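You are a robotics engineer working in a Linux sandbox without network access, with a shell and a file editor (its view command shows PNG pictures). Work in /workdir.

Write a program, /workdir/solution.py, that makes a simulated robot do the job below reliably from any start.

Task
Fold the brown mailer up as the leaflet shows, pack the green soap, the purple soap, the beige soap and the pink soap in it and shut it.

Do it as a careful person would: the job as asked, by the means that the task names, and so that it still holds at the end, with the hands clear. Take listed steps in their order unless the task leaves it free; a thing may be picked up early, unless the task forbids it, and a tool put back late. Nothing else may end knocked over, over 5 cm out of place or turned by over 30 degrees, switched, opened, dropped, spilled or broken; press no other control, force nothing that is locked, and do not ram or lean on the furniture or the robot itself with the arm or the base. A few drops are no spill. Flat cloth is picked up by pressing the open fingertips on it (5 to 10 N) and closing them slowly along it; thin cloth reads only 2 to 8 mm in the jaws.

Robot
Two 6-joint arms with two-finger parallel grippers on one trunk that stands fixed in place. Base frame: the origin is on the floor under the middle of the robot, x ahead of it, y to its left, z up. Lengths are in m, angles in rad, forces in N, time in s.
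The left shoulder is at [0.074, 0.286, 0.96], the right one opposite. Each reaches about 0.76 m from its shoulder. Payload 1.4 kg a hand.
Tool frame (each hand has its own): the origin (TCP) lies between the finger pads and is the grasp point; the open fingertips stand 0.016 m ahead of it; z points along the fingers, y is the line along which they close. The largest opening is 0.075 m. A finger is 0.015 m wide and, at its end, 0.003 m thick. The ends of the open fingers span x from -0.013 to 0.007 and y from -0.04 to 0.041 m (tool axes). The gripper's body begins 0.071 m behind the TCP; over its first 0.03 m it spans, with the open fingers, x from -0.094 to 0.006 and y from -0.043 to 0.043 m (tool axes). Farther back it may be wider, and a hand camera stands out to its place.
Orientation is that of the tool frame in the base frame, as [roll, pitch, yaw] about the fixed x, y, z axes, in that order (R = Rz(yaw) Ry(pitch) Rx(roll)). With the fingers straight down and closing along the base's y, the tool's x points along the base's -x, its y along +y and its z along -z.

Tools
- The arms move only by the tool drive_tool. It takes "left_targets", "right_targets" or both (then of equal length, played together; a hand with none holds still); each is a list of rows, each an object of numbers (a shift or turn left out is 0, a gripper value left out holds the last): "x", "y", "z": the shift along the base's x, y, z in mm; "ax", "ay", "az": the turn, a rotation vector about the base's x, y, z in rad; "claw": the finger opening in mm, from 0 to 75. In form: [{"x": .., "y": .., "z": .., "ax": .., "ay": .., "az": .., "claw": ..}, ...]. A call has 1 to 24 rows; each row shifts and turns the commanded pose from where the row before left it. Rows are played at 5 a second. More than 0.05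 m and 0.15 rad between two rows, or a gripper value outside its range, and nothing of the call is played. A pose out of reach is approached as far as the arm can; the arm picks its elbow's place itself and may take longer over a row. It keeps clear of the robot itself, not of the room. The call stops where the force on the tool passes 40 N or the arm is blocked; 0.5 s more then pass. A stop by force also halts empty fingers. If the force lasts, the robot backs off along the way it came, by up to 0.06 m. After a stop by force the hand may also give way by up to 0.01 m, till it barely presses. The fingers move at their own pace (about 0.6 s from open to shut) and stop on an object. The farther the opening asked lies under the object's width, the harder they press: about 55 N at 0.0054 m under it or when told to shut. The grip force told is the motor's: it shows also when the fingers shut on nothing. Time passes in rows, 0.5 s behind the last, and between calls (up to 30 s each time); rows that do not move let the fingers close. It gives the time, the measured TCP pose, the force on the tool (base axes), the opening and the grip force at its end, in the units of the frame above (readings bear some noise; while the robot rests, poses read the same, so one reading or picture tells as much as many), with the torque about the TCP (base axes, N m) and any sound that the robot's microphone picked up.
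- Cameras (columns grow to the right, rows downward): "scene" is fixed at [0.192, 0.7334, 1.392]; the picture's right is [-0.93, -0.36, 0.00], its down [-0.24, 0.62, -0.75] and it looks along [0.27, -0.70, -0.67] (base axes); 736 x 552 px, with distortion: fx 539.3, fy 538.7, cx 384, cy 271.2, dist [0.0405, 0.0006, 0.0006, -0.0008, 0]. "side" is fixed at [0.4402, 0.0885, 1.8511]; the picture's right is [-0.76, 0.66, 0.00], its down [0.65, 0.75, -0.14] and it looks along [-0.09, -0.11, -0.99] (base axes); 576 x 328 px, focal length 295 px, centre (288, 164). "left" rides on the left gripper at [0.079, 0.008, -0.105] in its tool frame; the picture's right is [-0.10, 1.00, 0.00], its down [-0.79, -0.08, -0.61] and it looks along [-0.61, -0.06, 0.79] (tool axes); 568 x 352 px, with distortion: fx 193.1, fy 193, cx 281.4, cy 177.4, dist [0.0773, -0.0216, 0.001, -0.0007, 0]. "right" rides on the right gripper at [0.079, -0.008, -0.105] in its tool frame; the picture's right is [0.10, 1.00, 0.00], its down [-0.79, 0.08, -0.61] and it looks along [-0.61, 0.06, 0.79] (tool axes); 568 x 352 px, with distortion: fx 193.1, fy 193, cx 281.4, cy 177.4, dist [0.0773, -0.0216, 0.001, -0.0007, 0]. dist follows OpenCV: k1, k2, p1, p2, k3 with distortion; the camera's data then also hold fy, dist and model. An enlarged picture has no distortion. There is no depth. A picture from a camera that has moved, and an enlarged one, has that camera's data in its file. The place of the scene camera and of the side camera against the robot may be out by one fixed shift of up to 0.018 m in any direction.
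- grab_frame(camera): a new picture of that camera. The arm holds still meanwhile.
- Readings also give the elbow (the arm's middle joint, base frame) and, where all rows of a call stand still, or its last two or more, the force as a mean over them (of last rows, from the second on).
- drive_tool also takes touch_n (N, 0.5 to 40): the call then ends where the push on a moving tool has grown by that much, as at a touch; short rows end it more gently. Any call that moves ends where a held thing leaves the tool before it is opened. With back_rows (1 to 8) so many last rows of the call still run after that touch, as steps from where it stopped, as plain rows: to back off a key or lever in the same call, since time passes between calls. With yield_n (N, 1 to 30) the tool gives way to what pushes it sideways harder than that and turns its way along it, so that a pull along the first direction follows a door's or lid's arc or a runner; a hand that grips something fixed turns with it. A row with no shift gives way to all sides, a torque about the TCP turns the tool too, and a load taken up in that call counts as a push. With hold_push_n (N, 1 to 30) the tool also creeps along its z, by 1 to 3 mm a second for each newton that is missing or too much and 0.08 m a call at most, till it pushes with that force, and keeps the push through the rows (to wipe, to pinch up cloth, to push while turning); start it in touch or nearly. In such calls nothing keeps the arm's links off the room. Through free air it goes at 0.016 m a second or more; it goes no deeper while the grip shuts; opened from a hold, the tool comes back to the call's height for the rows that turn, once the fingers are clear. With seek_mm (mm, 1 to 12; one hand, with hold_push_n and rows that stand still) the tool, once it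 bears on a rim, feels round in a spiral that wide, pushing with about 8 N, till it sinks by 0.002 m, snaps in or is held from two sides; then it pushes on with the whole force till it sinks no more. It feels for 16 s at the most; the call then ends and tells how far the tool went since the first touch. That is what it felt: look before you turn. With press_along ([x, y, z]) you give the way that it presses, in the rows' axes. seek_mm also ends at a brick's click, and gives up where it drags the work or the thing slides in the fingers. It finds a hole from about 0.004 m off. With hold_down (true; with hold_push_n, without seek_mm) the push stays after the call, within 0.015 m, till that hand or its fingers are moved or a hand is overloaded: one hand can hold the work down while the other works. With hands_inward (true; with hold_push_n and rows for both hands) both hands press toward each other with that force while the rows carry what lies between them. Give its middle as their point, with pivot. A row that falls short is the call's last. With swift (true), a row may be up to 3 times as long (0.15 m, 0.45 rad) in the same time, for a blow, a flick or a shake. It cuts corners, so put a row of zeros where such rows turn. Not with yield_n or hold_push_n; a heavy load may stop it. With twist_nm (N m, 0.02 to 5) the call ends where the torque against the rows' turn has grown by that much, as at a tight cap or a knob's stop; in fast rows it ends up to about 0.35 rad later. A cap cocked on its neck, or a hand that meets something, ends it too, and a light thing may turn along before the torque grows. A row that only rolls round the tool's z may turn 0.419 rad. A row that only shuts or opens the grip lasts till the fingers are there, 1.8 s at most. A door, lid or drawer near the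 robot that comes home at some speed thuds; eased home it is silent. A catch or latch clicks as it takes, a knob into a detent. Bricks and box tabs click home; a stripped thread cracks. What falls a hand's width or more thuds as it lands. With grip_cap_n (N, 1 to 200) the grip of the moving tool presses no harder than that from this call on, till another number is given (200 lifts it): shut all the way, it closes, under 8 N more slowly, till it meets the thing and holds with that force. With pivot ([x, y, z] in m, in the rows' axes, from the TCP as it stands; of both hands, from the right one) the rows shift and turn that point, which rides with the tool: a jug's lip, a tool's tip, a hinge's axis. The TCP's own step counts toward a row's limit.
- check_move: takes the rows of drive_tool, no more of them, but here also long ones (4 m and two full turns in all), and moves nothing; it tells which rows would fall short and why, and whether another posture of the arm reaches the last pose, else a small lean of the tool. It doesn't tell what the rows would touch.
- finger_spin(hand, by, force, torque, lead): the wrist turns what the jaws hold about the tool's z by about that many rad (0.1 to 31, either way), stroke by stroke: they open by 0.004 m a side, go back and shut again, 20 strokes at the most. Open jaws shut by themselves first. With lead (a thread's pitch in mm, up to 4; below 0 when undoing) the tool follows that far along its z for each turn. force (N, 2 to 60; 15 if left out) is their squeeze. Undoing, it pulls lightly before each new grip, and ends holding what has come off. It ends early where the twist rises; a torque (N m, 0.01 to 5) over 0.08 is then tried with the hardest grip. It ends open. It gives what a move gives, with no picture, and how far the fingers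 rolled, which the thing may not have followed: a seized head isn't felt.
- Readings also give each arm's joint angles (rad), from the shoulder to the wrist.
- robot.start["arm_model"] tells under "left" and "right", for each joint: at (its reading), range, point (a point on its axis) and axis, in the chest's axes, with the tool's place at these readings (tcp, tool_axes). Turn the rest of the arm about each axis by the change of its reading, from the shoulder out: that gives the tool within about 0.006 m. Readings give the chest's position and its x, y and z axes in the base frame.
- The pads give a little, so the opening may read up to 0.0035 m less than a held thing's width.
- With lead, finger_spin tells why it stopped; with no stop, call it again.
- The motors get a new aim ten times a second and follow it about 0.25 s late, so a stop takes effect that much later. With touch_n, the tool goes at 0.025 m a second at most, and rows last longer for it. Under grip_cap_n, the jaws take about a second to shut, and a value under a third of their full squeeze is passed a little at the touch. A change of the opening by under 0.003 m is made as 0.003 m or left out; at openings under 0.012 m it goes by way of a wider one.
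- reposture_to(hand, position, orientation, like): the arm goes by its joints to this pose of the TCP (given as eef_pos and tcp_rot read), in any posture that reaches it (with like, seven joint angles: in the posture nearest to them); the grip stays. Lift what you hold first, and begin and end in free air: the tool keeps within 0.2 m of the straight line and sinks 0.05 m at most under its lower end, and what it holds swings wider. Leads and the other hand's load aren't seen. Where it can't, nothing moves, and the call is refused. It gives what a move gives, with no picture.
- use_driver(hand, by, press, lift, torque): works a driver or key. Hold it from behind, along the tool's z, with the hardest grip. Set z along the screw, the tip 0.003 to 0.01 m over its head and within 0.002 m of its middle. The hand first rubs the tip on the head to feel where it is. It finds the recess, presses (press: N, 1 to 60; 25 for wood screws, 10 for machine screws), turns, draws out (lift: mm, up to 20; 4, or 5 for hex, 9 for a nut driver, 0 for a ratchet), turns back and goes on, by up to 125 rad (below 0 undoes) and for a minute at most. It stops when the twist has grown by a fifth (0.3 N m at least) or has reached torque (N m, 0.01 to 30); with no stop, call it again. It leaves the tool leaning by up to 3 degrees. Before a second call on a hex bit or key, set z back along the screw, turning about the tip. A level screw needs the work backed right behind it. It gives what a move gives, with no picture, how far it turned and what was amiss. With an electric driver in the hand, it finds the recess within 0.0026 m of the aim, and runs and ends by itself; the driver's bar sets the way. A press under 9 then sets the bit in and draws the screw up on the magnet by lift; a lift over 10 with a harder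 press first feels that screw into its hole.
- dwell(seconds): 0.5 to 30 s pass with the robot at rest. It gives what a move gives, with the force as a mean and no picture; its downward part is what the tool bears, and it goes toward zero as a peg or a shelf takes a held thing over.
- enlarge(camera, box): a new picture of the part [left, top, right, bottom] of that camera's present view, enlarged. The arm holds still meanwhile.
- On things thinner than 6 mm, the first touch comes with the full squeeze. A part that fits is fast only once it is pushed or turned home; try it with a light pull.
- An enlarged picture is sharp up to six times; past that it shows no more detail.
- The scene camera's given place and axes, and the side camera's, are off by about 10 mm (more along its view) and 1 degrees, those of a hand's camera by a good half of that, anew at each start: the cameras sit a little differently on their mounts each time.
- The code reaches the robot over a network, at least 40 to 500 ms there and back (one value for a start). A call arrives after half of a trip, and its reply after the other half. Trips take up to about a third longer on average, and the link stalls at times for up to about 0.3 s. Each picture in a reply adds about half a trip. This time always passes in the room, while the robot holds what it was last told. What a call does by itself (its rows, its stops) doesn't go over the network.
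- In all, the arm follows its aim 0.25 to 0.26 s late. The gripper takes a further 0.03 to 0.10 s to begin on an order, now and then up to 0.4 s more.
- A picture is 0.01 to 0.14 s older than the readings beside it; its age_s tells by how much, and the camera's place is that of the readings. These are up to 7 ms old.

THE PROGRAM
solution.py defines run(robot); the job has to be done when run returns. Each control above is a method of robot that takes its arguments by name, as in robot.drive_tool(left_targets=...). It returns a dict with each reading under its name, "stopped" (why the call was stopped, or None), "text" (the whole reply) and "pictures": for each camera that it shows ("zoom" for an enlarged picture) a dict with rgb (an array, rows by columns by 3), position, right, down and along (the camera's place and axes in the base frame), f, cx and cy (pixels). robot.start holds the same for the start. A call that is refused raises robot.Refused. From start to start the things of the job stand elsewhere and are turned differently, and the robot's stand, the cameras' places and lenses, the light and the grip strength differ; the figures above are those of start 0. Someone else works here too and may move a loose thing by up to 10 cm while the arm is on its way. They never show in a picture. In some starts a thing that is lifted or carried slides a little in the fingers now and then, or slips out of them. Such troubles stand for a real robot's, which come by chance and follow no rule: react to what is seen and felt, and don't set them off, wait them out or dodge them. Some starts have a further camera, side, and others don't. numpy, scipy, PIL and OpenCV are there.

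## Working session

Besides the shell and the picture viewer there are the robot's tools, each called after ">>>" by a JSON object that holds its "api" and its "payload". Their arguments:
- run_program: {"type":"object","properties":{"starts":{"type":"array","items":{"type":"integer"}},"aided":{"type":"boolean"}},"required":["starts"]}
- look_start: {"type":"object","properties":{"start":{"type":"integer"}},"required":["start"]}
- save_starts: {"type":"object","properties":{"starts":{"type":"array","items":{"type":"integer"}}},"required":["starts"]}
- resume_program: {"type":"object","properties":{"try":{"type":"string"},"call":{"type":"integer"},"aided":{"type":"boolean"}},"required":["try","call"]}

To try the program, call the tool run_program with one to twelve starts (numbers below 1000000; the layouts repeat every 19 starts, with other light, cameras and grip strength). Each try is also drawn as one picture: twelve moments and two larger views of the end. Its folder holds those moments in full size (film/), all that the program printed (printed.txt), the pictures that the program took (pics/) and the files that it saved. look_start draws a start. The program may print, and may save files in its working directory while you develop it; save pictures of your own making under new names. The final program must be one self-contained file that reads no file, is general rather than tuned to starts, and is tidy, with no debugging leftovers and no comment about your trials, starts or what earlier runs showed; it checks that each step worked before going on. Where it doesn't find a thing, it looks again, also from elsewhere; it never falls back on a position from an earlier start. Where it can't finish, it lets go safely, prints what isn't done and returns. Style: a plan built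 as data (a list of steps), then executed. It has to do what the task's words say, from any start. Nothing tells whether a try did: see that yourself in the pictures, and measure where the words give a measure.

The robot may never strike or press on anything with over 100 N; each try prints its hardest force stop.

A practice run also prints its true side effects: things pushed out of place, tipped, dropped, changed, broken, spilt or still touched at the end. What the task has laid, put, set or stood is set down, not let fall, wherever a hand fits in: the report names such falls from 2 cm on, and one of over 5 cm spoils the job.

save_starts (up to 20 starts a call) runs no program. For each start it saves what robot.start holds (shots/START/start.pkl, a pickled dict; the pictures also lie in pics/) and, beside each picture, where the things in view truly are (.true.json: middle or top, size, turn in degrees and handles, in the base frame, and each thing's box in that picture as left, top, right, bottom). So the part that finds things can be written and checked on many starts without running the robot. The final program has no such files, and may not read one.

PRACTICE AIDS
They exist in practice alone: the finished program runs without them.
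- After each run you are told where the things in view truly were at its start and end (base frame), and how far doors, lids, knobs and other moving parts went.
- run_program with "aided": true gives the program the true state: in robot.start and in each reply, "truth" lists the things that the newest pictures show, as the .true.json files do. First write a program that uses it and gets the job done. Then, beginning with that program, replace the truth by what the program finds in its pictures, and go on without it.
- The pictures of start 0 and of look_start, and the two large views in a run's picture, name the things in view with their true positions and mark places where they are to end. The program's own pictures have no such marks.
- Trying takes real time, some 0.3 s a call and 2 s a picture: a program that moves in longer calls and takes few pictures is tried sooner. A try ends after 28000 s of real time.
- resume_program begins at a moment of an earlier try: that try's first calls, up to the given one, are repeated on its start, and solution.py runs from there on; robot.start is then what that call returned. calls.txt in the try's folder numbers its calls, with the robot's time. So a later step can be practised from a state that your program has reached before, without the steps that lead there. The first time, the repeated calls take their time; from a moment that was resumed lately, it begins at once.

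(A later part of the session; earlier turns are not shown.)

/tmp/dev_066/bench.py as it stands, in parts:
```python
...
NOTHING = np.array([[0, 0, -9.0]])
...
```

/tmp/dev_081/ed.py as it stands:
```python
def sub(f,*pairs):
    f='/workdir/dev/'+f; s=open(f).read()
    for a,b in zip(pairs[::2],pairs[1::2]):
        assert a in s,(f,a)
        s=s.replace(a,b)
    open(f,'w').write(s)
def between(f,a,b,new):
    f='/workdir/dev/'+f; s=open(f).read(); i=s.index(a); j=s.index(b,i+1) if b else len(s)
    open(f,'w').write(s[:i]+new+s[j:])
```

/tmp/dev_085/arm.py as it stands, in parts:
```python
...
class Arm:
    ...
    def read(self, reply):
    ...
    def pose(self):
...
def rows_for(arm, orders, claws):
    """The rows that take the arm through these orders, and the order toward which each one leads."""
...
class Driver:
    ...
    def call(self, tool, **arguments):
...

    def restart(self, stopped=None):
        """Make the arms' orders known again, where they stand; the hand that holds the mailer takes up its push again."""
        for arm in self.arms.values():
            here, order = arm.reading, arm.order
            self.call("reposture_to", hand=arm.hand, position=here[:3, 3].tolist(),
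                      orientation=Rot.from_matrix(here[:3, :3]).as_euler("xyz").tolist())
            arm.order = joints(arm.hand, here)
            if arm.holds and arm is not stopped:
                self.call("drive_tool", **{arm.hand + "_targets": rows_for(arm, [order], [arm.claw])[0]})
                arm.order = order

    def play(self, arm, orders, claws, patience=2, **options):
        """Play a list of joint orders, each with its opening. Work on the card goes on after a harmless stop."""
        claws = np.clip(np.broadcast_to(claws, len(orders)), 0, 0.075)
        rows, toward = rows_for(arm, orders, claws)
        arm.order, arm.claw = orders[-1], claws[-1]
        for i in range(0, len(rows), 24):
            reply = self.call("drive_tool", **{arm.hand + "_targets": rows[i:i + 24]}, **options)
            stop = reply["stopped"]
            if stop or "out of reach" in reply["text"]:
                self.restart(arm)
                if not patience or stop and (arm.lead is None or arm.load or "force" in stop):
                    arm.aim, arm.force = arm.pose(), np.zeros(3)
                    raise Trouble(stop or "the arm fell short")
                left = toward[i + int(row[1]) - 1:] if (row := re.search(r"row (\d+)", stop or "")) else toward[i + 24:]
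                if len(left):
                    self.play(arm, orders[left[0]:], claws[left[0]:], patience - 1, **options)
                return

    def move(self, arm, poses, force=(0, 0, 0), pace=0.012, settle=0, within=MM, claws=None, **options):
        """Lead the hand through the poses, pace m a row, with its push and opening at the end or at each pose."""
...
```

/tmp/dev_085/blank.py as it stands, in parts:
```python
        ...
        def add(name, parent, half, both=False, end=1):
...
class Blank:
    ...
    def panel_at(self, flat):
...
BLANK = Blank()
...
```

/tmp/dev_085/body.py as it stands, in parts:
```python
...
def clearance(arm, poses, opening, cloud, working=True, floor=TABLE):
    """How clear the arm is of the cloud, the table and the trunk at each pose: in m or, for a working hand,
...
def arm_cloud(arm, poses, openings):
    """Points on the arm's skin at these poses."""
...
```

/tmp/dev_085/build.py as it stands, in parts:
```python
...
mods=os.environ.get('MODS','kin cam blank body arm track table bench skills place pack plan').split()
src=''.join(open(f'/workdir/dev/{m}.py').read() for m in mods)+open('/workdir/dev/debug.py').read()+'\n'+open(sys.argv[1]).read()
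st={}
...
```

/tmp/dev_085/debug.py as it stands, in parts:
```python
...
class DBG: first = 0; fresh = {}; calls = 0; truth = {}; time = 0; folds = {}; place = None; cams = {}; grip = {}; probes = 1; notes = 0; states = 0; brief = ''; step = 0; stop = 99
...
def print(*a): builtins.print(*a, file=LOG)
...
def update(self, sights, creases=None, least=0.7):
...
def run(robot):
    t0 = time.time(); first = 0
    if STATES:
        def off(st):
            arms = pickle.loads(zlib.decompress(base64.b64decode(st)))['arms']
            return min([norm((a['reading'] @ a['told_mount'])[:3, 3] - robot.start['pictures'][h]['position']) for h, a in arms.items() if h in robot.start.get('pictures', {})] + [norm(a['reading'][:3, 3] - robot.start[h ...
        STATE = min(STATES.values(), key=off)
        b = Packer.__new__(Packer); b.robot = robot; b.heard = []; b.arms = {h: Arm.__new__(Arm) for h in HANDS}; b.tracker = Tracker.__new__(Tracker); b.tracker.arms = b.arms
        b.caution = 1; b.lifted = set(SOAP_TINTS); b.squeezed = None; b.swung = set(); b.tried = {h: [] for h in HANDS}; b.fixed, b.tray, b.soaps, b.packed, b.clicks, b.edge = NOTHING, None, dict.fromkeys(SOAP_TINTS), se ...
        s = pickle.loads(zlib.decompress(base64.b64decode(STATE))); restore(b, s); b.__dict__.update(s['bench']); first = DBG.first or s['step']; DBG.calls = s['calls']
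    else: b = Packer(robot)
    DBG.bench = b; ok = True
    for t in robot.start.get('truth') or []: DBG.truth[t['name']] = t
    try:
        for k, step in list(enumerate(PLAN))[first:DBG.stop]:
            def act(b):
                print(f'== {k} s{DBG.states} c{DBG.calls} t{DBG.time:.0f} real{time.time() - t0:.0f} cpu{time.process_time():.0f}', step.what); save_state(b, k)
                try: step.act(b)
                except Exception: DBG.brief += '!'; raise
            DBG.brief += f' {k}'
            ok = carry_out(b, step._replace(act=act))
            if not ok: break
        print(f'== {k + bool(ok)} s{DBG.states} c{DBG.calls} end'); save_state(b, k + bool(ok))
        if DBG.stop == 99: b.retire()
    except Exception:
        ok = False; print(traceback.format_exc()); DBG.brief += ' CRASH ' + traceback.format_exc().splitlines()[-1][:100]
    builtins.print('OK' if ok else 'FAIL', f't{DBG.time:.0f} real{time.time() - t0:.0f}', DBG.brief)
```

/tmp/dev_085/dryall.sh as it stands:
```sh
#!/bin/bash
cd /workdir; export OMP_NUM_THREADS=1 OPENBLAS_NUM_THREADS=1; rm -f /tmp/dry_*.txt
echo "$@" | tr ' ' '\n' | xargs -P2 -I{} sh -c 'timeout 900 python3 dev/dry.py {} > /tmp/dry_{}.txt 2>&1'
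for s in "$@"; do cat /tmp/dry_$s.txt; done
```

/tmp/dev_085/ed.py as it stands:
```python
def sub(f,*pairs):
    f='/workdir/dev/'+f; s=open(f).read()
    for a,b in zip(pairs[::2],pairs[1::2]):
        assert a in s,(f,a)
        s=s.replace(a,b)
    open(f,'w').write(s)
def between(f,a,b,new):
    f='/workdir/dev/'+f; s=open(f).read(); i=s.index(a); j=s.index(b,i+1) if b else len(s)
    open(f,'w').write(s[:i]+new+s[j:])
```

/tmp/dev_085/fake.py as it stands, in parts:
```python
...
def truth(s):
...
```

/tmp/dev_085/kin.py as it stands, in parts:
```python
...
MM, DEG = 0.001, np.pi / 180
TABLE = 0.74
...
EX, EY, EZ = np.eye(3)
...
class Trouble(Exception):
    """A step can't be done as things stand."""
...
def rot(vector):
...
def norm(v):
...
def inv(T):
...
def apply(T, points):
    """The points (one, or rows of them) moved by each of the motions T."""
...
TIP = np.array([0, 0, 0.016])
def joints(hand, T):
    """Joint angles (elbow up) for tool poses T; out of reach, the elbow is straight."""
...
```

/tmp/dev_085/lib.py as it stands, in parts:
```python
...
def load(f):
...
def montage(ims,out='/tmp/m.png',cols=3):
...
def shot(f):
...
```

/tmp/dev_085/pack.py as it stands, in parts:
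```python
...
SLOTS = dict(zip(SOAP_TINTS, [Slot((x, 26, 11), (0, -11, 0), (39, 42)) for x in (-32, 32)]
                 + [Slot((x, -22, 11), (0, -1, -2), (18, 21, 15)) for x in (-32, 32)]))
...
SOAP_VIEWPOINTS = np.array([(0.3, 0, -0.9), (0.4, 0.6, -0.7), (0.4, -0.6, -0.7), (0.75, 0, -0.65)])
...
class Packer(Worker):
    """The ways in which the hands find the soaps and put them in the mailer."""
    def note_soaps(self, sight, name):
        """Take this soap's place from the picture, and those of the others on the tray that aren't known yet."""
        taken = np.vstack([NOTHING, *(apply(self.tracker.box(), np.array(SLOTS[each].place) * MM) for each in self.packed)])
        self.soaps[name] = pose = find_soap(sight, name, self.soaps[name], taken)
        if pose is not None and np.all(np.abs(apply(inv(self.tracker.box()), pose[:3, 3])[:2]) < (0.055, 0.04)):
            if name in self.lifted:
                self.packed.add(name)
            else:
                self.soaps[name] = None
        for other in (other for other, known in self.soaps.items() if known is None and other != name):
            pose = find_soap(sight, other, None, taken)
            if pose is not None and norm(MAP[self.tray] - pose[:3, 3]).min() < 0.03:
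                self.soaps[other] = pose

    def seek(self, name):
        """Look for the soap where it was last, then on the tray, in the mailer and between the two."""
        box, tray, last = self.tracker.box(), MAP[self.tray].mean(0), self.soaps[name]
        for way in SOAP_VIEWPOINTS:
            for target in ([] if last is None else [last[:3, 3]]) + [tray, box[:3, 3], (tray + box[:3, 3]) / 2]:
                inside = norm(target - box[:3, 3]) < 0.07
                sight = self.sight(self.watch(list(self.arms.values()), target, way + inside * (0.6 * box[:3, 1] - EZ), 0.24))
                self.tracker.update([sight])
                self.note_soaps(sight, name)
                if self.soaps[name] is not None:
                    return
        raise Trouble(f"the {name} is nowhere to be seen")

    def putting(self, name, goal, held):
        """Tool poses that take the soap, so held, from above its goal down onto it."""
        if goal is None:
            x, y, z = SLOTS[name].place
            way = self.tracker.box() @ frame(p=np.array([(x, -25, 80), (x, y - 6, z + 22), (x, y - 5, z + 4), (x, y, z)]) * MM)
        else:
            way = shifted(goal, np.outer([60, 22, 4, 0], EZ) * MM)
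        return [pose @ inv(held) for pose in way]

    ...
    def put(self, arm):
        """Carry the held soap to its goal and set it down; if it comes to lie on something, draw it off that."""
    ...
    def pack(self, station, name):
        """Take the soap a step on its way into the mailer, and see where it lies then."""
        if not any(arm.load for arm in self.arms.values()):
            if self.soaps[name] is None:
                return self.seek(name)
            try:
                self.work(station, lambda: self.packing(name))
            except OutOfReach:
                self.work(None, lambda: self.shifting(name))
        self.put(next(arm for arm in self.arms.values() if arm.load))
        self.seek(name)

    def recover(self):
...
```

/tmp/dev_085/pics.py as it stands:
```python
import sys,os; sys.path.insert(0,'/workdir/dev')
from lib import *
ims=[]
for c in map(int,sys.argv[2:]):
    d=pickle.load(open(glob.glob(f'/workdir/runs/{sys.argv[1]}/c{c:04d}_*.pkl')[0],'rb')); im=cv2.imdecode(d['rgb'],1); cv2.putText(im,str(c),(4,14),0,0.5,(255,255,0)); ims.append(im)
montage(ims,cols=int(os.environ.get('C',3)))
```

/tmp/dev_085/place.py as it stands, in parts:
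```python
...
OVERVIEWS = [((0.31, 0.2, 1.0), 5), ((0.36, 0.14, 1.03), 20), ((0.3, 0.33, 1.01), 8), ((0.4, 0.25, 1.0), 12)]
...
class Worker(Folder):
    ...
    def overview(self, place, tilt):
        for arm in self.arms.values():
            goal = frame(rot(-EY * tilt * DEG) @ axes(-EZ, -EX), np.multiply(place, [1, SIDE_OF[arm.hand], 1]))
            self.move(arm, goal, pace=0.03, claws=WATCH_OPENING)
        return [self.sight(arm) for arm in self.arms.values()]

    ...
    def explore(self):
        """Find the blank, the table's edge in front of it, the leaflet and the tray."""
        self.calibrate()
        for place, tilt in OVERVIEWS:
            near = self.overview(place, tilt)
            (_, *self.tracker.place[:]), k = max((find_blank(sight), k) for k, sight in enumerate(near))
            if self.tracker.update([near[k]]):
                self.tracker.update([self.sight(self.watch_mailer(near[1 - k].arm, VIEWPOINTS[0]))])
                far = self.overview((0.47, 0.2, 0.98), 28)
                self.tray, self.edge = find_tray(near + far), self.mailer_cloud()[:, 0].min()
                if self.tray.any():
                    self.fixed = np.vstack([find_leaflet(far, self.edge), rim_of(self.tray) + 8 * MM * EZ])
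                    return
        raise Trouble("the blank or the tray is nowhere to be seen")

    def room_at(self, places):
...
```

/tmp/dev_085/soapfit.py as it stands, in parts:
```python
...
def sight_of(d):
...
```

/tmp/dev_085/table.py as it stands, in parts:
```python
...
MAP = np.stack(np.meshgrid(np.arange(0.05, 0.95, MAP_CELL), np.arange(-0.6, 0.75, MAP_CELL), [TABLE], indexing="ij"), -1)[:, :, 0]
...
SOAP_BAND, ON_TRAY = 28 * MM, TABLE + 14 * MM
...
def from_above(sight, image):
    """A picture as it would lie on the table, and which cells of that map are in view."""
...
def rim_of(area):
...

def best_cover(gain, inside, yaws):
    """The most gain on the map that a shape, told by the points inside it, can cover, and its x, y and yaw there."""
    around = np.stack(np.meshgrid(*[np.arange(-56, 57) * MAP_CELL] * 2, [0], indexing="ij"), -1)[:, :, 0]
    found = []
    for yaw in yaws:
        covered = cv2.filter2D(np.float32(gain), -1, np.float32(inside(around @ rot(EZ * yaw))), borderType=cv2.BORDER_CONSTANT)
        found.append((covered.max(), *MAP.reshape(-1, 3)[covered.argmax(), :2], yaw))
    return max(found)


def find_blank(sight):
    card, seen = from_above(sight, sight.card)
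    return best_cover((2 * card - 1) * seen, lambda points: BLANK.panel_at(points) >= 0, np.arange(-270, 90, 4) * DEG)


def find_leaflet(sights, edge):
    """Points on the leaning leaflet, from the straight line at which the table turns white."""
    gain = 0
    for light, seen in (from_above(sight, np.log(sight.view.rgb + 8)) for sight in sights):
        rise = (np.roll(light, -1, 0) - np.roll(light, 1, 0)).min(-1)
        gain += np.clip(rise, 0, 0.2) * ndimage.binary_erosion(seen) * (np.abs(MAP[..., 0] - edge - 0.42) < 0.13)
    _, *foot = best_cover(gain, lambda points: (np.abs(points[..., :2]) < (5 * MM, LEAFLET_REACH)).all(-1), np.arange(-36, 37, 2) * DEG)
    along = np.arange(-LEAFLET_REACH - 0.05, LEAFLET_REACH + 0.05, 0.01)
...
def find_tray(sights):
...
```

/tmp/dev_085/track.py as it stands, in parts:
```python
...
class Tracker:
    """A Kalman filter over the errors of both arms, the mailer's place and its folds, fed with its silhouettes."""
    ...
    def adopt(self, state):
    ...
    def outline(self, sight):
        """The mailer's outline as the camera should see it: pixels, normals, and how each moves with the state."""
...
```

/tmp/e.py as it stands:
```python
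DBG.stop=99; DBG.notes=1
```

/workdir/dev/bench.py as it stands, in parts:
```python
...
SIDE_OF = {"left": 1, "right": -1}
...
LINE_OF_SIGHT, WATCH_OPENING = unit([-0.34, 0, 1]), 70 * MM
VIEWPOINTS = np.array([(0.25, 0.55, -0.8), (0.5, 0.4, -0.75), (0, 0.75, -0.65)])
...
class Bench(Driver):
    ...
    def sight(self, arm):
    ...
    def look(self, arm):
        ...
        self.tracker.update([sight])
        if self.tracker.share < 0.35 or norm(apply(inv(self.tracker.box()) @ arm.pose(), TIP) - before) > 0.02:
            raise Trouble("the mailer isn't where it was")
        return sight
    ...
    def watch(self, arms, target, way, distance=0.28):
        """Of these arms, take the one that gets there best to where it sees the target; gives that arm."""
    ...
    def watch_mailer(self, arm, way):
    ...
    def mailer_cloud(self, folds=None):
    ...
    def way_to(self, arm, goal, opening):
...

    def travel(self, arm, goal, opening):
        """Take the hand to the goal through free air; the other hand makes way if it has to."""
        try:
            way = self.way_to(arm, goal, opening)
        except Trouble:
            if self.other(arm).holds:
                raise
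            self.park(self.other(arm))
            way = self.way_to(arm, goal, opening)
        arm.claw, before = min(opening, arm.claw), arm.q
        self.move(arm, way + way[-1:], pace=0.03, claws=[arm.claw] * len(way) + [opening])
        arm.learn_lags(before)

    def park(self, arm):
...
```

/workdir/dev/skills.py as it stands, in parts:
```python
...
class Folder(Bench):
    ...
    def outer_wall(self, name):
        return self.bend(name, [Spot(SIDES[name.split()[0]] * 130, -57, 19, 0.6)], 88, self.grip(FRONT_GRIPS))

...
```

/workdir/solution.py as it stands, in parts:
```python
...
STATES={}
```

```bash
cd /workdir; export OMP_NUM_THREADS=1 OPENBLAS_NUM_THREADS=1; sed -i 's/-57, 19, 0.6)/-57, 19, 0.68)/' dev/skills.py; (dev/dryall.sh 6 7 13 15 3 14 > /tmp/dryall.txt 2>&1 &) ; C=2 python3 dev/pics.py 085_start26 19 20 23 24; cat dev/lib.py dev/soapfit.py | cut -c1-220
```

```text
import sys,glob,pickle,numpy as np,cv2,os
from PIL import Image
from scipy.optimize import least_squares
from scipy import ndimage
np.set_printoptions(suppress=True,linewidth=200,precision=2)
for _f in os.environ.get('MODS','kin cam').split(): exec(compile(open(f'/workdir/dev/{_f}.py').read(),f'/workdir/dev/{_f}.py','exec'))
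rad,deg=np.radians,np.degrees
def load(f):
    d=pickle.load(open(f[:-4]+'.pkl','rb')); d['pic']['rgb']=np.array(Image.open(f[:-4]+'.png').convert('RGB')); d['name']=f; return d
def reading(r,h): return frame(Rot.from_euler('xyz',r[h+'_tcp_rot']).as_matrix(),r[h+'_eef_pos'])
def montage(ims,out='/tmp/m.png',cols=3):
    h=max(i.shape[0] for i in ims); w=max(i.shape[1] for i in ims); W=np.zeros((h*((len(ims)+cols-1)//cols),w*cols,3),np.uint8)
    for k,i in enumerate(ims): W[k//cols*h:k//cols*h+i.shape[0],k%cols*w:k%cols*w+i.shape[1]]=np.clip(i,0,255)
    Image.fromarray(W).save(out)
def shot(f):
    d=pickle.load(open(f,'rb')); d['pic']['rgb']=cv2.imdecode(d['rgb'],1); return d
# soapfit.py name runglob: offline soap fits against the truth
import sys,os; sys.path.insert(0,'/workdir/dev')
from fake import *
import lib
name=sys.argv[1]+' soap'
exec(compile(open('/workdir/dev/table.py').read(),'table','exec'),lib.__dict__)
def sight_of(d):
    arms={h:Arm.__new__(Arm) for h in HANDS}
    for h,a in arms.items():
        a.bent=a.load=a.lead=a.anchor=a.card_tint=None; a.__dict__.update({k:v for k,v in d['state']['arms'][h].items() if k!='holds'})
        if a.load: a.load=Load(*a.load)
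    return Sight(arms[d['hand']],View(d['pic']),arms[OTHER[d['hand']]])
if __name__=='__main__':
  rng=np.random.default_rng(0)
  for run in [r for g in sys.argv[2:] for r in sorted(glob.glob(f'/workdir/runs/{g}'))]:
    o=''
    for f in sorted(glob.glob(run+'/c*.pkl')):
        d=pickle.load(open(f,'rb')); t={x['name']:x for x in d['truth'] or []}.get(name)
        a=d['state']['arms'][d['hand']]
        if not t or a.get('card_tint') is None or a.get('load') or not d['state']['tracker'].get('locked',np.zeros(1)).sum()>10: continue
        if norm(np.array(t['centre'])-d['pic']['position'])>0.33 or t['centre'][2]<0.7535: continue
        d['pic']['rgb']=cv2.imdecode(d['rgb'],1); s=sight_of(d); T=frame(rot(EZ*t['yaw']*DEG),t['centre'])
        uv=s.view.project(apply(T,SOAP_SKIN),s.camera())
        if (sample(s.hidden,uv)>0.1).mean()>0.2 or not s.view.holds(uv).all(): continue
        def err(p):
            if p is None: return '-'
            e=inv(T)@p; return '%.0f/%.0f'%(norm(e[:2,3])/MM,(np.arctan2(e[1,0],e[0,0])/DEG+90)%180-90)
        prior=nudge(T,rng.normal(size=6)*[0.005,0.005,0,0,0,0.08]); r=[]
        for lib.PALEST in ('beige soap',''):
            r+=[err(lib.fit_soap(s,name,prior,NEARBY)[0]),err(lib.find_soap(s,name,None,NOTHING))]
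        o+=f" c{int(f.split('/')[-1][1:5])}[{r[0]} {r[1]}|{r[2]} {r[3]}]"
    if o: print(run[14:],o,flush=True)
```

View /tmp/m.png

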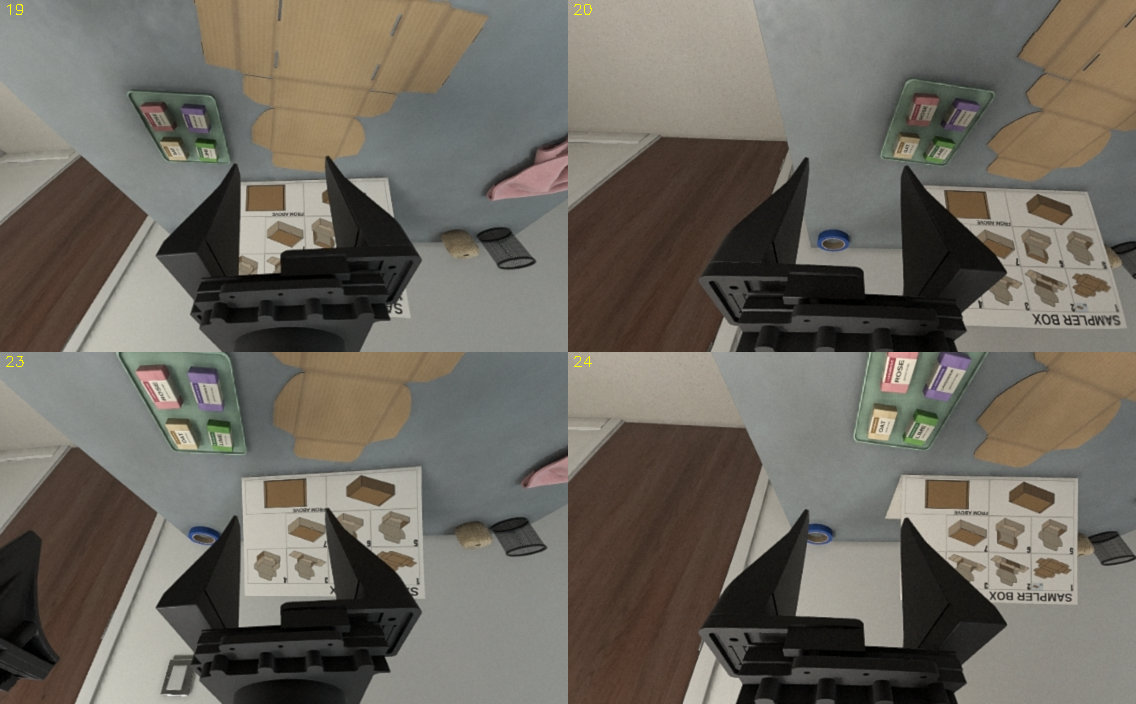

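```bash
cd /workdir; export OMP_NUM_THREADS=1 OPENBLAS_NUM_THREADS=1; cat > /tmp/ed3.py <<'E'
exec(open('/workdir/dev/ed.py').read())
between('table.py','def find_blank(','def find_leaflet(','''def find_blank(sight):
    """Where the blank's shape is best filled with card and best framed by something else."""
    def framed(points):
        inside = BLANK.panel_at(points) >= 0
        return 2 * inside - 1.0 * ndimage.binary_dilation(inside, iterations=10)
    card, seen = from_above(sight, sight.card)
    return best_cover((2 * card - 1) * seen, framed, np.arange(-270, 90, 4) * DEG)


''')
sub('table.py','def best_cover(gain, inside, yaws):\n    """The most gain on the map that a shape, told by the points inside it, can cover','def best_cover(gain, weights, yaws):\n    """The most gain on the map that a shape, told by the weights of points, can cover',
'np.float32(inside(around @ rot(EZ * yaw)))','np.float32(weights(around @ rot(EZ * yaw)))','np.arange(-56, 57)','np.arange(-64, 65)')
E
python3 /tmp/ed3.py; cat > /tmp/t3.py <<'E'
import sys; sys.argv=['x','beige']; sys.path.insert(0,'/workdir/dev')
from soapfit import *
seen=set()
for run in sorted(glob.glob('/workdir/runs/08[2-5]_*'))+sorted(glob.glob('/workdir/runs/07*')):
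    s=int(run.split('start')[1])
    if s in seen: continue
    fs=sorted(glob.glob(run+'/c00[12]*.pkl')); o=''
    if not os.path.exists(run+'/c0019_left.pkl'): continue
    seen.add(s); m=truth(s%19)['brown mailer']
    for f in ['/c0019_left.pkl','/c0020_right.pkl']+(['/c0023_left.pkl','/c0024_right.pkl','/c0027_left.pkl','/c0028_right.pkl','/c0031_left.pkl','/c0032_right.pkl'] if s==26 else []):
        if not os.path.exists(run+f): continue
        t0=time.time(); g,x,y,a=lib.find_blank(sight_of(shot(run+f)))
        o+=f" | {g:.0f} {(x-m['centre'][0])*1e3:.0f},{(y-m['centre'][1])*1e3:.0f},{(a/DEG-m['yaw']+180)%360-180:.0f}"
    print(s,o,round(time.time()-t0,1),flush=True)
E
python3 /tmp/t3.py
```

```text
19  | 4773 1,-4,2 | 3634 -44,-54,2 0.6
20  | 4181 8,8,1 | 5121 3,13,5 0.5
21  | 4923 -6,8,4 | 4686 19,23,0 0.7
22  | 4238 -29,17,2 | 3707 51,-48,-6 0.8
23  | 4866 7,-19,2 | 4651 -3,1,-2 0.6
24  | 4420 8,-4,2 | 4839 -2,-4,-2 0.6
27  | 4292 -9,-12,-3 | 4595 -14,18,5 0.8
28  | 3972 -3,-9,1 | 4434 17,26,-3 0.7
29  | 4014 7,-3,2 | 4810 17,-3,-2 0.8
31  | 4865 -6,-9,-2 | 4403 -41,-24,2 0.8
25  | 4002 16,-26,-3 | 3863 21,19,-3 0.6
26  | 4292 -11,27,1 | 3326 -41,-18,5 | 3468 429,-718,149 | 3098 374,-813,133 | 4330 -26,7,1 | 2009 -46,-3,5 | 3071 419,-753,117 | 2649 319,-748,1 0.7
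30  | 4975 -3,-4,-1 | 4978 -23,-29,3 0.8
32  | 4005 8,1,-2 | 3517 73,96,-106 0.7
33  | 4992 3,-3,2 | 4162 -2,12,-2 0.6
34  | 4392 -12,3,1 | 5298 -12,-12,1 0.7
37  | 4906 -25,-1,6 | 4654 -35,-16,2 0.7
39  | 4234 8,8,1 | 4480 3,13,5 0.6
41  | 4289 -24,12,2 | 4106 51,-48,-6 0.7
42  | 4811 7,-19,2 | 4411 2,1,-2 0.7
47  | 4298 -3,-9,1 | 4178 17,21,1 0.8
48  | 4309 7,-3,2 | 4641 17,-3,-2 0.6
0  | 4688 1,-4,2 | 3664 -39,-54,2 0.7
13  | 3704 8,1,-2 | 3829 13,21,6 0.8
1  | 4185 8,8,1 | 5088 -2,13,5 0.6
10  | 4468 7,-3,2 | 4839 17,-3,-2 0.5
11  | 4998 -3,-4,-1 | 4950 -23,-29,3 0.7
16  | 4776 -23,8,-3 | 4797 12,3,-3 0.8
2  | 4591 -6,8,4 | 4370 24,28,0 0.7
5  | 4747 8,-4,2 | 5013 -7,-9,-2 0.6
```

```bash
cd /workdir; export OMP_NUM_THREADS=1 OPENBLAS_NUM_THREADS=1; cat > /tmp/ed4.py <<'E'
exec(open('/workdir/dev/ed.py').read())
sub('place.py',
'''            self.move(arm, goal, pace=0.03, claws=WATCH_OPENING)
''','''            self.travel(arm, goal, WATCH_OPENING)
''')
between('place.py','        for place, tilt in OVERVIEWS:','        raise Trouble("the blank or the tray','''        for place, tilt in OVERVIEWS:
            near = self.overview(place, tilt)
            for (_, *self.tracker.place[:]), k in sorted(((find_blank(sight), k) for k, sight in enumerate(near)), reverse=True):
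                if self.tracker.update([near[k]]):
                    self.tracker.update([self.sight(self.watch_mailer(near[1 - k].arm, VIEWPOINTS[0]))])
                    far = self.overview((0.47, 0.2, 0.98), 28)
                    tray, self.edge = find_tray(near + far), self.mailer_cloud()[:, 0].min()
                    if tray.any():
                        self.tray, self.fixed = tray, np.vstack([find_leaflet(far, self.edge), rim_of(tray) + 8 * MM * EZ])
                        return
                    break
''')
between('bench.py','    def travel(','        arm.claw, before = ','''    def travel(self, arm, goal, opening):
        """Take the hand to the goal through free air; the other hand makes way if it has to."""
        other = self.other(arm)
        if not other.holds and clearance(other, other.pose()[None], other.claw, arm_cloud(arm, goal[None], opening), False)[0] < 0.02:
            self.park(other)
        try:
            way = self.way_to(arm, goal, opening)
        except Trouble:
            if other.holds:
                raise
            self.park(other)
            way = self.way_to(arm, goal, opening)
''')
between('arm.py','    def restart(','    def play(','''    def reposture(self, arm):
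        """Make the arm's order known again, where it stands; too near the other arm, it has to draw aside first."""
        for _ in range(5):
            here = arm.reading
            with contextlib.suppress(self.robot.Refused):
                self.call("reposture_to", hand=arm.hand, position=here[:3, 3].tolist(),
                          orientation=Rot.from_matrix(here[:3, :3]).as_euler("xyz").tolist())
                arm.order = joints(arm.hand, here)
                return
            self.call("drive_tool", **{arm.hand + "_targets": [{"y": 12 * SIDE_OF[arm.hand], "z": 5}] * 2})
        raise Trouble(f"the {arm.hand} arm is stuck")

    def restart(self, stopped=None):
        """Begin afresh after a stop; the hand that holds the mailer takes up its push again."""
        orders = {arm: arm.order for arm in self.arms.values()}
        for arm in sorted(orders, key=lambda arm: arm.holds):
            self.reposture(arm)
            if arm.holds and arm is not stopped:
                self.call("drive_tool", **{arm.hand + "_targets": rows_for(arm, [orders[arm]], [arm.claw])[0]})
                arm.order = orders[arm]

''')
E
python3 /tmp/ed4.py; dev/step.sh 085_25 13 | grep -v ' \. ' | head -40; dev/step.sh 085_47 13 | grep -v ' \. '| head; sed -n 1,30p dev/kin.py; cat /tmp/dryall.txt
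```

```text
== 13 s18 c795 t1330
 c795 rolling at[428 146 -91] l s2.7 z[5 6 -6] x[4 -8 -5] | hold r s2.8 z[-6 0 -8] x[8 0 -6]
 c797 look r 0.94 d1.6
 c805 look l 0.20 d0.2 low=52(51)
rolling the left wall in: the mailer isn't where it was
 c813 survey 0.96 d0.7
== 13 s19 c813 t1367
 c813 rolling at[429 146 -91] l s2.2 z[5 7 -5] x[5 -7 -5] | hold r s2.5 z[-4 0 -9] x[9 0 -4]
 c815 look r 0.94 d1.9
 c823 look l 0.34 d0.4 M(438,148,0,-91,0)
rolling the left wall in: the mailer isn't where it was
 c831 survey 0.97 d3.9
== 13 s20 c831 t1403
 c831 rolling at[433 148 -91] l s2.3 z[6 5 -7] x[3 -9 -4] | hold r s2.1 z[-7 0 -7] x[7 0 -7]
 c834 look r 0.89 d2.4
 c842 look l 0.33 d0.5 M(444,150,1,-91,1)
rolling the left wall in: the mailer isn't where it was
 c850 survey 0.97 d9.5 M(448,154,0,-91,0)
== 13 s21 c850 t1441
 c850 rolling at[442 152 -91] l s1.6 z[5 6 -6] x[4 -8 -5] | hold r s2.0 z[-4 0 -9] x[9 0 -4]
 c853 look r 0.95 d2.1
 c860 look l 0.49 d0.4 M(451,156,1,-91,1)
 !! c876 stopped: stopped in row 4 (left hand): the held thing left the tool; the commanded pose is now the measured one
 [('l', array([452.5, 236.5, 763.1]), [-0.2, -0.7, -0.5]), ('r', array([389.2, 100.9, 771.7]), [-0.8, -0.7, 2.4])]
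 !! c884 heard: click, click
 c897 survey 0.97 d0.3 tf=4(-0) lfe=90 low=90 lwtT=83(86) liw=96
== 13 s17 c710 t1152
 c710 rolling at[426 41 -89] l s2.7 z[5 6 -6] x[4 -8 -5] | hold r s2.8 z[-6 0 -8] x[8 0 -6]
 c713 look r 0.91 d0.8
 c720 look l 0.21 d0.5 lfe=86(86)
rolling the left wall in: the mailer isn't where it was
 c728 survey 0.96 d1.1
== 13 s18 c728 t1186
 c728 rolling at[427 42 -89] l s2.1 z[6 5 -7] x[3 -9 -4] | hold r s2.1 z[-7 0 -7] x[7 0 -7]
 c731 look r 0.87 d2.2
 c739 look l 0.58 d0.6 M(435,45,0,-88,0)
import contextlib
import functools
import itertools
import re
from typing import Callable, NamedTuple

import cv2
import numpy as np
from scipy import ndimage
from scipy.optimize import least_squares
from scipy.sparse.csgraph import dijkstra
from scipy.spatial import ConvexHull, cKDTree
from scipy.spatial.transform import Rotation as Rot

MM, DEG = 0.001, np.pi / 180
TABLE = 0.74
HANDS = ("left", "right")
OTHER = {"left": "right", "right": "left"}
EX, EY, EZ = np.eye(3)
NOTHING = np.array([[0, 0, -9.0]])


class Trouble(Exception):
    """A step can't be done as things stand."""


class OutOfReach(Trouble):
    """There is no place at which the hands could do a job."""
```

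```bash
cd /workdir; export OMP_NUM_THREADS=1 OPENBLAS_NUM_THREADS=1; cat dev/redo.py; cat > /tmp/t4.py <<'E'
import sys; a=sys.argv[1:]; sys.argv=['x','beige']; sys.path.insert(0,'/workdir/dev')
from soapfit import *
ims=[]
for run,c in zip(a[::2],a[1::2]):
    d=shot(glob.glob(f'/workdir/runs/{run}/c{int(c):04d}_*.pkl')[0]); s=sight_of(d)
    t=Tracker.__new__(Tracker); t.arms={s.arm.hand:s.arm}; t.__dict__.update(d['state']['tracker']); t.adopt(t.state)
    uv,n,H=t.outline(s); im=np.array(d['pic']['rgb']).copy(); im[s.hidden>0.5]//=2
    im=cv2.resize(im,None,fx=1.3,fy=1.3)
    for p in uv: cv2.circle(im,(int(p[0]*1.3),int(p[1]*1.3)),1,(0,255,0),-1)
    print(len(uv)); ims+=[im,cv2.resize(np.dstack([s.card*255]*3),None,fx=1.3,fy=1.3)]
montage(ims,cols=2)
E
python3 /tmp/t4.py 085_start25 805 085_start47 720
```

```text
exec(open('/workdir/dev/fake.py').read())
def sights(run,cs):
    arms={h:Arm.__new__(Arm) for h in HANDS}; S=[]
    for k in cs:
        d=shot(glob.glob(f'/workdir/runs/{run}/c{k:04d}_*.pkl')[0])
        for h in HANDS:
            arms[h].__dict__.update(copy.deepcopy(d['state']['arms'][h]))
            if arms[h].load: arms[h].load=Load(*arms[h].load)
        S.append(Sight(arms[d['hand']],View(d['pic']),arms[OTHER[d['hand']]]))
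    tr=Tracker.__new__(Tracker); tr.arms=arms; tr.__dict__.update(copy.deepcopy(d['state']['tracker'])); tr.adopt(tr.state)
    return tr,S,d
def overlay(tr,s,card=False):
    im=(np.dstack([s.card*255]*3) if card else s.view.rgb).astype(np.uint8).copy(); fr=tr.frames()
    for i,o in enumerate(BLANK.outline):
        p=apply(fr[i],BLANK.rim[BLANK.rim_owner==i]); uv=s.view.project(p,s.camera()); cv2.polylines(im,[np.int32(uv*16)],True,(255,0,0),1,cv2.LINE_AA,4)
    return im
def redo(run,c,swung=None,n=2):
    tr,S,d=sights(run,range(c-n+1,c+1))
    if n>1 and swung is None: swung=pickle.load(open(f'/workdir/runs/{run}/g{c:04d}.pkl','rb'))
    p0=tr.place*[1e3,1e3,1/DEG]; f0=np.round(tr.folds/DEG).astype(int); ok=tr.update(S,swung)
    print(c,p0,f0,'->',ok,f'{tr.share:.2f}',tr.place*[1e3,1e3,1/DEG],np.round(tr.folds/DEG).astype(int)); return tr,S
175
172
```

View /tmp/m.png

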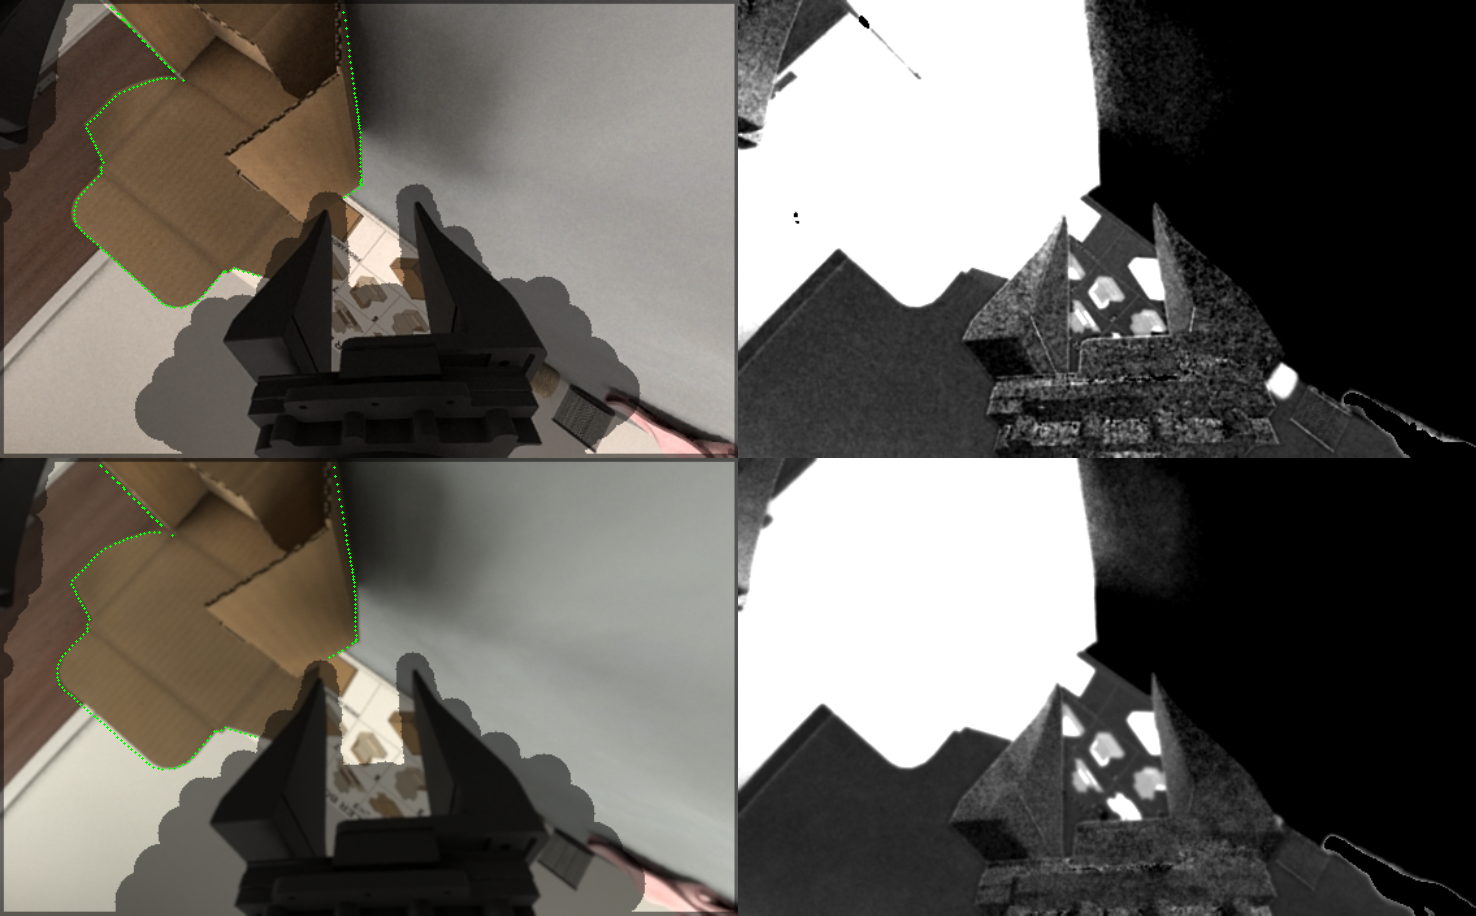

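```bash
cd /workdir; export OMP_NUM_THREADS=1 OPENBLAS_NUM_THREADS=1; cat > /tmp/ed5.py <<'E'
exec(open('/workdir/dev/ed.py').read())
sub('bench.py','''        if self.tracker.share < 0.35 or norm(apply(inv(self.tracker.box()) @ arm.pose(), TIP) - before) > 0.02:
''','''        lost = self.tracker.share < 0.35 and not self.other(arm).holds
        if lost or norm(apply(inv(self.tracker.box()) @ arm.pose(), TIP) - before) > 0.02:
''')
sub('pack.py','''        taken = np.vstack([NOTHING, *(apply(self.tracker.box(), np.array(SLOTS[each].place) * MM) for each in self.packed)])
''','''        taken = np.vstack([self.fixed[self.fixed[:, 2] > TABLE + 0.03] * [1, 1, 0] + ON_TRAY * EZ,
                           *(apply(self.tracker.box(), np.array(SLOTS[each].place) * MM) for each in self.packed)])
''')
between('pack.py','    def seek(','    def putting(','''    def look_for(self, name, way):
        """Look along the way for the soap: where it was last, then on the tray, in the mailer and between the two."""
        box, tray, last = self.tracker.box(), MAP[self.tray].mean(0), self.soaps[name]
        for target in ([] if last is None else [last[:3, 3]]) + [tray, box[:3, 3], (tray + box[:3, 3]) / 2]:
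            inside = norm(target - box[:3, 3]) < 0.07
            sight = self.sight(self.watch(list(self.arms.values()), target, way + inside * (0.3 * box[:3, 1] - EZ), 0.24))
            self.tracker.update([sight])
            self.note_soaps(sight, name)
            if self.soaps[name] is not None:
                return True
        return False

    def seek(self, name):
        if not any(self.look_for(name, way) for way in SOAP_VIEWPOINTS):
            raise Trouble(f"the {name} is nowhere to be seen")

''')
sub('pack.py','''        self.put(next(arm for arm in self.arms.values() if arm.load))
        self.seek(name)
''','''        arm = next(arm for arm in self.arms.values() if arm.load)
        inside = arm.load.goal is None
        self.put(arm)
        if not inside:
            self.seek(name)
        elif not self.look_for(name, SOAP_VIEWPOINTS[0]):
            self.packed.add(name)
''','''        """Take the soap a step on its way into the mailer, and see where it lies then."""''',
'''        """Take the soap a step on its way into the mailer, and see where it lies then.
        One that was let go in the mailer and is seen nowhere lies hidden by its walls."""''',
'''if known is None and other != name):''','''if known is None and other not in {name, *self.packed}):''')
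E
python3 /tmp/ed5.py; sleep 200; cat /tmp/dryall.txt; cat /tmp/dry_*.txt
```

```text
L6: 1Pb 2 3C(42,16,-87)Pb 4PB 5H 6b 7B 8b 9C(44,12,-107)B 10c(44,12,-87)s 11s 12S 13S 14T 15C(48,14,-27)T 16T 17tC(46,12,-77)t 18b 19C(44,10,-97)B 20t 21C(46,12,-67)S 22t ok
L7: 1Pb 2C(37,22,-33)Pb 3 4PB 5C(37,18,-23)T 6C(41,24,-53)b 7C(43,26,-73)B 8b 9C(43,18,-93)B 10C(45,18,-73)s 11s 12S 13S 14C(45,16,-43)t 15t 16T 17T 18C(43,16,-93)b 19B 20t 21C(45,14,-23)S 22t ok
L13: 1Pb 2C(44,21,-86)Pb 3 4PB 5C(48,19,-26)T 6C(46,13,-116)b 7B 8b 9B 10c(44,13,-86)s 11s 12S 13S 14C(46,11,-56)t 15t 16tt 17tt 18b 19C(44,11,-86)B 20t 21C(46,11,-56)S 22t ok
L15: 1PPb 2C(43,14,-95)b 3 4PB 5c(43,14,-75)H 6b 7B 8b 9C(43,6,-105)B 10c(43,6,-85)s 11s 12S 13S 14t 15t 16t 17t 18b 19B 20t 21C(45,8,-45)S 22t ok
L3: 1Pb 2 3Pb 4C(40,18,-112)PB 5C(46,18,-52)T 6b 7C(40,22,-102)B 8C(46,14,-32)b 9b 10C(42,16,-72)s 11s 12S 13S 14t 15t 16C(42,14,-52)t 17t 18b 19C(42,14,-82)B 20t 21C(42,14,-52)S 22t ok
L14: 1Pb 2 3C(34,13,-52)Pb 4PB 5c(36,7,-32)T 6C(44,5,-72)b 7B 8C(44,3,-52)b 9c(44,3,-72)B 10s 11s 12S 13S 14t 15tt 16tt 17T 18b 19C(44,7,-82)B 20t 21S 22t ok
L13: 1Pb 2C(44,21,-86)Pb 3 4PB 5C(48,19,-26)T 6C(46,13,-116)b 7B 8b 9B 10c(44,13,-86)s 11s 12S 13S 14C(46,11,-56)t 15t 16tt 17tt 18b 19C(44,11,-86)B 20t 21C(46,11,-56)S 22t ok
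L14: 1Pb 2 3C(34,13,-52)Pb 4PB 5c(36,7,-32)T 6C(44,5,-72)b 7B 8C(44,3,-52)b 9c(44,3,-72)B 10s 11s 12S 13S 14t 15tt 16tt 17T 18b 19C(44,7,-82)B 20t 21S 22t ok
L15: 1PPb 2C(43,14,-95)b 3 4PB 5c(43,14,-75)H 6b 7B 8b 9C(43,6,-105)B 10c(43,6,-85)s 11s 12S 13S 14t 15t 16t 17t 18b 19B 20t 21C(45,8,-45)S 22t ok
L3: 1Pb 2 3Pb 4C(40,18,-112)PB 5C(46,18,-52)T 6b 7C(40,22,-102)B 8C(46,14,-32)b 9b 10C(42,16,-72)s 11s 12S 13S 14t 15t 16C(42,14,-52)t 17t 18b 19C(42,14,-82)B 20t 21C(42,14,-52)S 22t ok
L6: 1Pb 2 3C(42,16,-87)Pb 4PB 5H 6b 7B 8b 9C(44,12,-107)B 10c(44,12,-87)s 11s 12S 13S 14T 15C(48,14,-27)T 16T 17tC(46,12,-77)t 18b 19C(44,10,-97)B 20t 21C(46,12,-67)S 22t ok
L7: 1Pb 2C(37,22,-33)Pb 3 4PB 5C(37,18,-23)T 6C(41,24,-53)b 7C(43,26,-73)B 8b 9C(43,18,-93)B 10C(45,18,-73)s 11s 12S 13S 14C(45,16,-43)t 15t 16T 17T 18C(43,16,-93)b 19B 20t 21C(45,14,-23)S 22t ok
```

```bash
cd /workdir; python3 - <<'E'
exec(open('/workdir/dev/ed.py').read())
sub('debug.py',"    if STATES:\n","    if STATES and robot.start.get('time', 1) > 0:\n","    else: b = Packer(robot)\n","    else: b = Packer(robot); DBG.stop = getattr(DBG, 'fresh_stop', DBG.stop)\n")
E
echo "DBG.stop=10; DBG.notes=1; DBG.fresh_stop=1" > /tmp/e.py; python3 dev/build.py /tmp/e.py 085_33 13 085_39 11 085_37 14
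```

```text
resume 085_start33 call 410 t 739.3
resume 085_start39 call 381 t 753.4
resume 085_start37 call 468 t 949.7
```

>>> {"api": "resume_program", "payload": {"try": "085_start33", "call": 410, "aided": true}}

```text
start 33: the program ran to its end; ended at 1103 s after 200 calls; force stops 0; side effects: none; picture: runs/086_start33/film.png
truly, at the start (base frame, m): brown mailer middle [0.382, 0.208, 0.741], turned -12.0 degrees; green soap middle [0.376, -0.126, 0.754], turned 112.0 degrees; brown mailer inside top [0.383, 0.212, 0.742], turned -12.0 degrees; purple soap middle [0.341, -0.056, 0.754], turned 115.0 degrees; beige soap middle [0.311, -0.158, 0.754], turned 118.0 degrees; pink soap middle [0.276, -0.088, 0.754], turned 121.0 degrees; green soap tray middle [0.326, -0.107, 0.745], turned 116.0 degrees; brown mailer left front ear middle [0.258, 0.152, 0.741], turned to -0.0 degrees (shut 90.0, open 0.0); brown mailer left outer wall middle [0.271, 0.233, 0.741], turned to -0.0 degrees (shut 90.0, open 0.0); brown mailer left wall top middle [0.242, 0.239, 0.741], turned to 0.0 degrees (shut 90.0, open 0.0); brown mailer front wall middle [0.364, 0.128, 0.741], turned to 0.0 degrees (shut 90.0, open 0.0); brown mailer left inner wall middle [0.215, 0.245, 0.741], turned to 0.0 degrees (shut 90.0, open 0.0); brown mailer left back ear middle [0.293, 0.311, 0.741], turned to 0.0 degrees (shut 90.0, open 0.0); brown mailer back wall middle [0.399, 0.289, 0.741], turned to -0.0 degrees (shut 90.0, open 0.0); brown mailer right front ear middle [0.471, 0.106, 0.741], turned to -0.0 degrees (shut 90.0, open 0.0); brown mailer right outer wall middle [0.493, 0.184, 0.741], turned to -0.0 degrees (shut 90.0, open 0.0)
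truly, at the end (base frame, m): brown mailer middle [0.399, 0.131, 0.741], turned -110.0 degrees; green soap middle [0.376, -0.126, 0.754], turned 112.0 degrees; brown mailer inside top [0.403, 0.13, 0.742], turned -110.0 degrees; purple soap middle [0.341, -0.056, 0.754], turned 115.0 degrees; beige soap middle [0.311, -0.158, 0.754], turned 118.0 degrees; pink soap middle [0.276, -0.088, 0.754], turned 121.0 degrees; brown mailer right lid wing middle [0.496, -0.007, 0.812], turned to 0.1 degrees (shut 90.0, open 0.0); brown mailer left inner wall middle [0.449, 0.263, 0.806], turned to -0.0 degrees (shut 90.0, open 0.0); brown mailer left wall top middle [0.442, 0.246, 0.784], turned to 0.4 degrees (shut 90.0, open 0.0); brown mailer right back ear middle [0.425, 0.03, 0.776], turned to 85.4 degrees (shut 90.0, open 0.0); brown mailer left front ear middle [0.395, 0.225, 0.77], turned to 85.0 degrees (shut 90.0, open 0.0); brown mailer right inner wall middle [0.349, -0.005, 0.802], turned to 0.0 degrees (shut 90.0, open 0.0); brown mailer left outer wall middle [0.436, 0.229, 0.762], turned to 50.3 degrees (shut 90.0, open 0.0); brown mailer lid middle [0.528, 0.083, 0.811], turned to -0.1 degrees (shut 90.0, open 0.0); brown mailer right wall top middle [0.356, 0.014, 0.781], turned to 0.0 degrees (shut 90.0, open 0.0); brown mailer tuck flap middle [0.584, 0.063, 0.862], turned to -0.0 degrees (shut 90.0, open 0.0)
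truly, parts that move: brown mailer left front ear turns from 90 (shut) to 0 (open) degrees: -0 at the start, -12 to 143.6 on the way, 85 at the end; brown mailer left outer wall turns from 90 (shut) to 0 (open) degrees: -0 at the start, -0 to 90.5 on the way, 50.3 at the end; brown mailer left wall top turns from 90 (shut) to 0 (open) degrees: 0 at the start, 0 to 0.4 on the way, 0.4 at the end; brown mailer front wall turns from 90 (shut) to 0 (open) degrees: 0 at the start, 0 to 141.8 on the way, 78.9 at the end; brown mailer left inner wall turns from 90 (shut) to 0 (open) degrees: 0 at the start, 0 to 0 on the way, -0 at the end; brown mailer left back ear turns from 90 (shut) to 0 (open) degrees: 0 at the start, 0 to 144.8 on the way, 85.7 at the end; brown mailer back wall turns from 90 (shut) to 0 (open) degrees: -0 at the start, -0 to 83.1 on the way, 39.1 at the end; brown mailer right front ear turns from 90 (shut) to 0 (open) degrees: -0 at the start, -12.2 to 142.2 on the way, 76.2 at the end
OK t1103 real709  8cbbb 9cb
```

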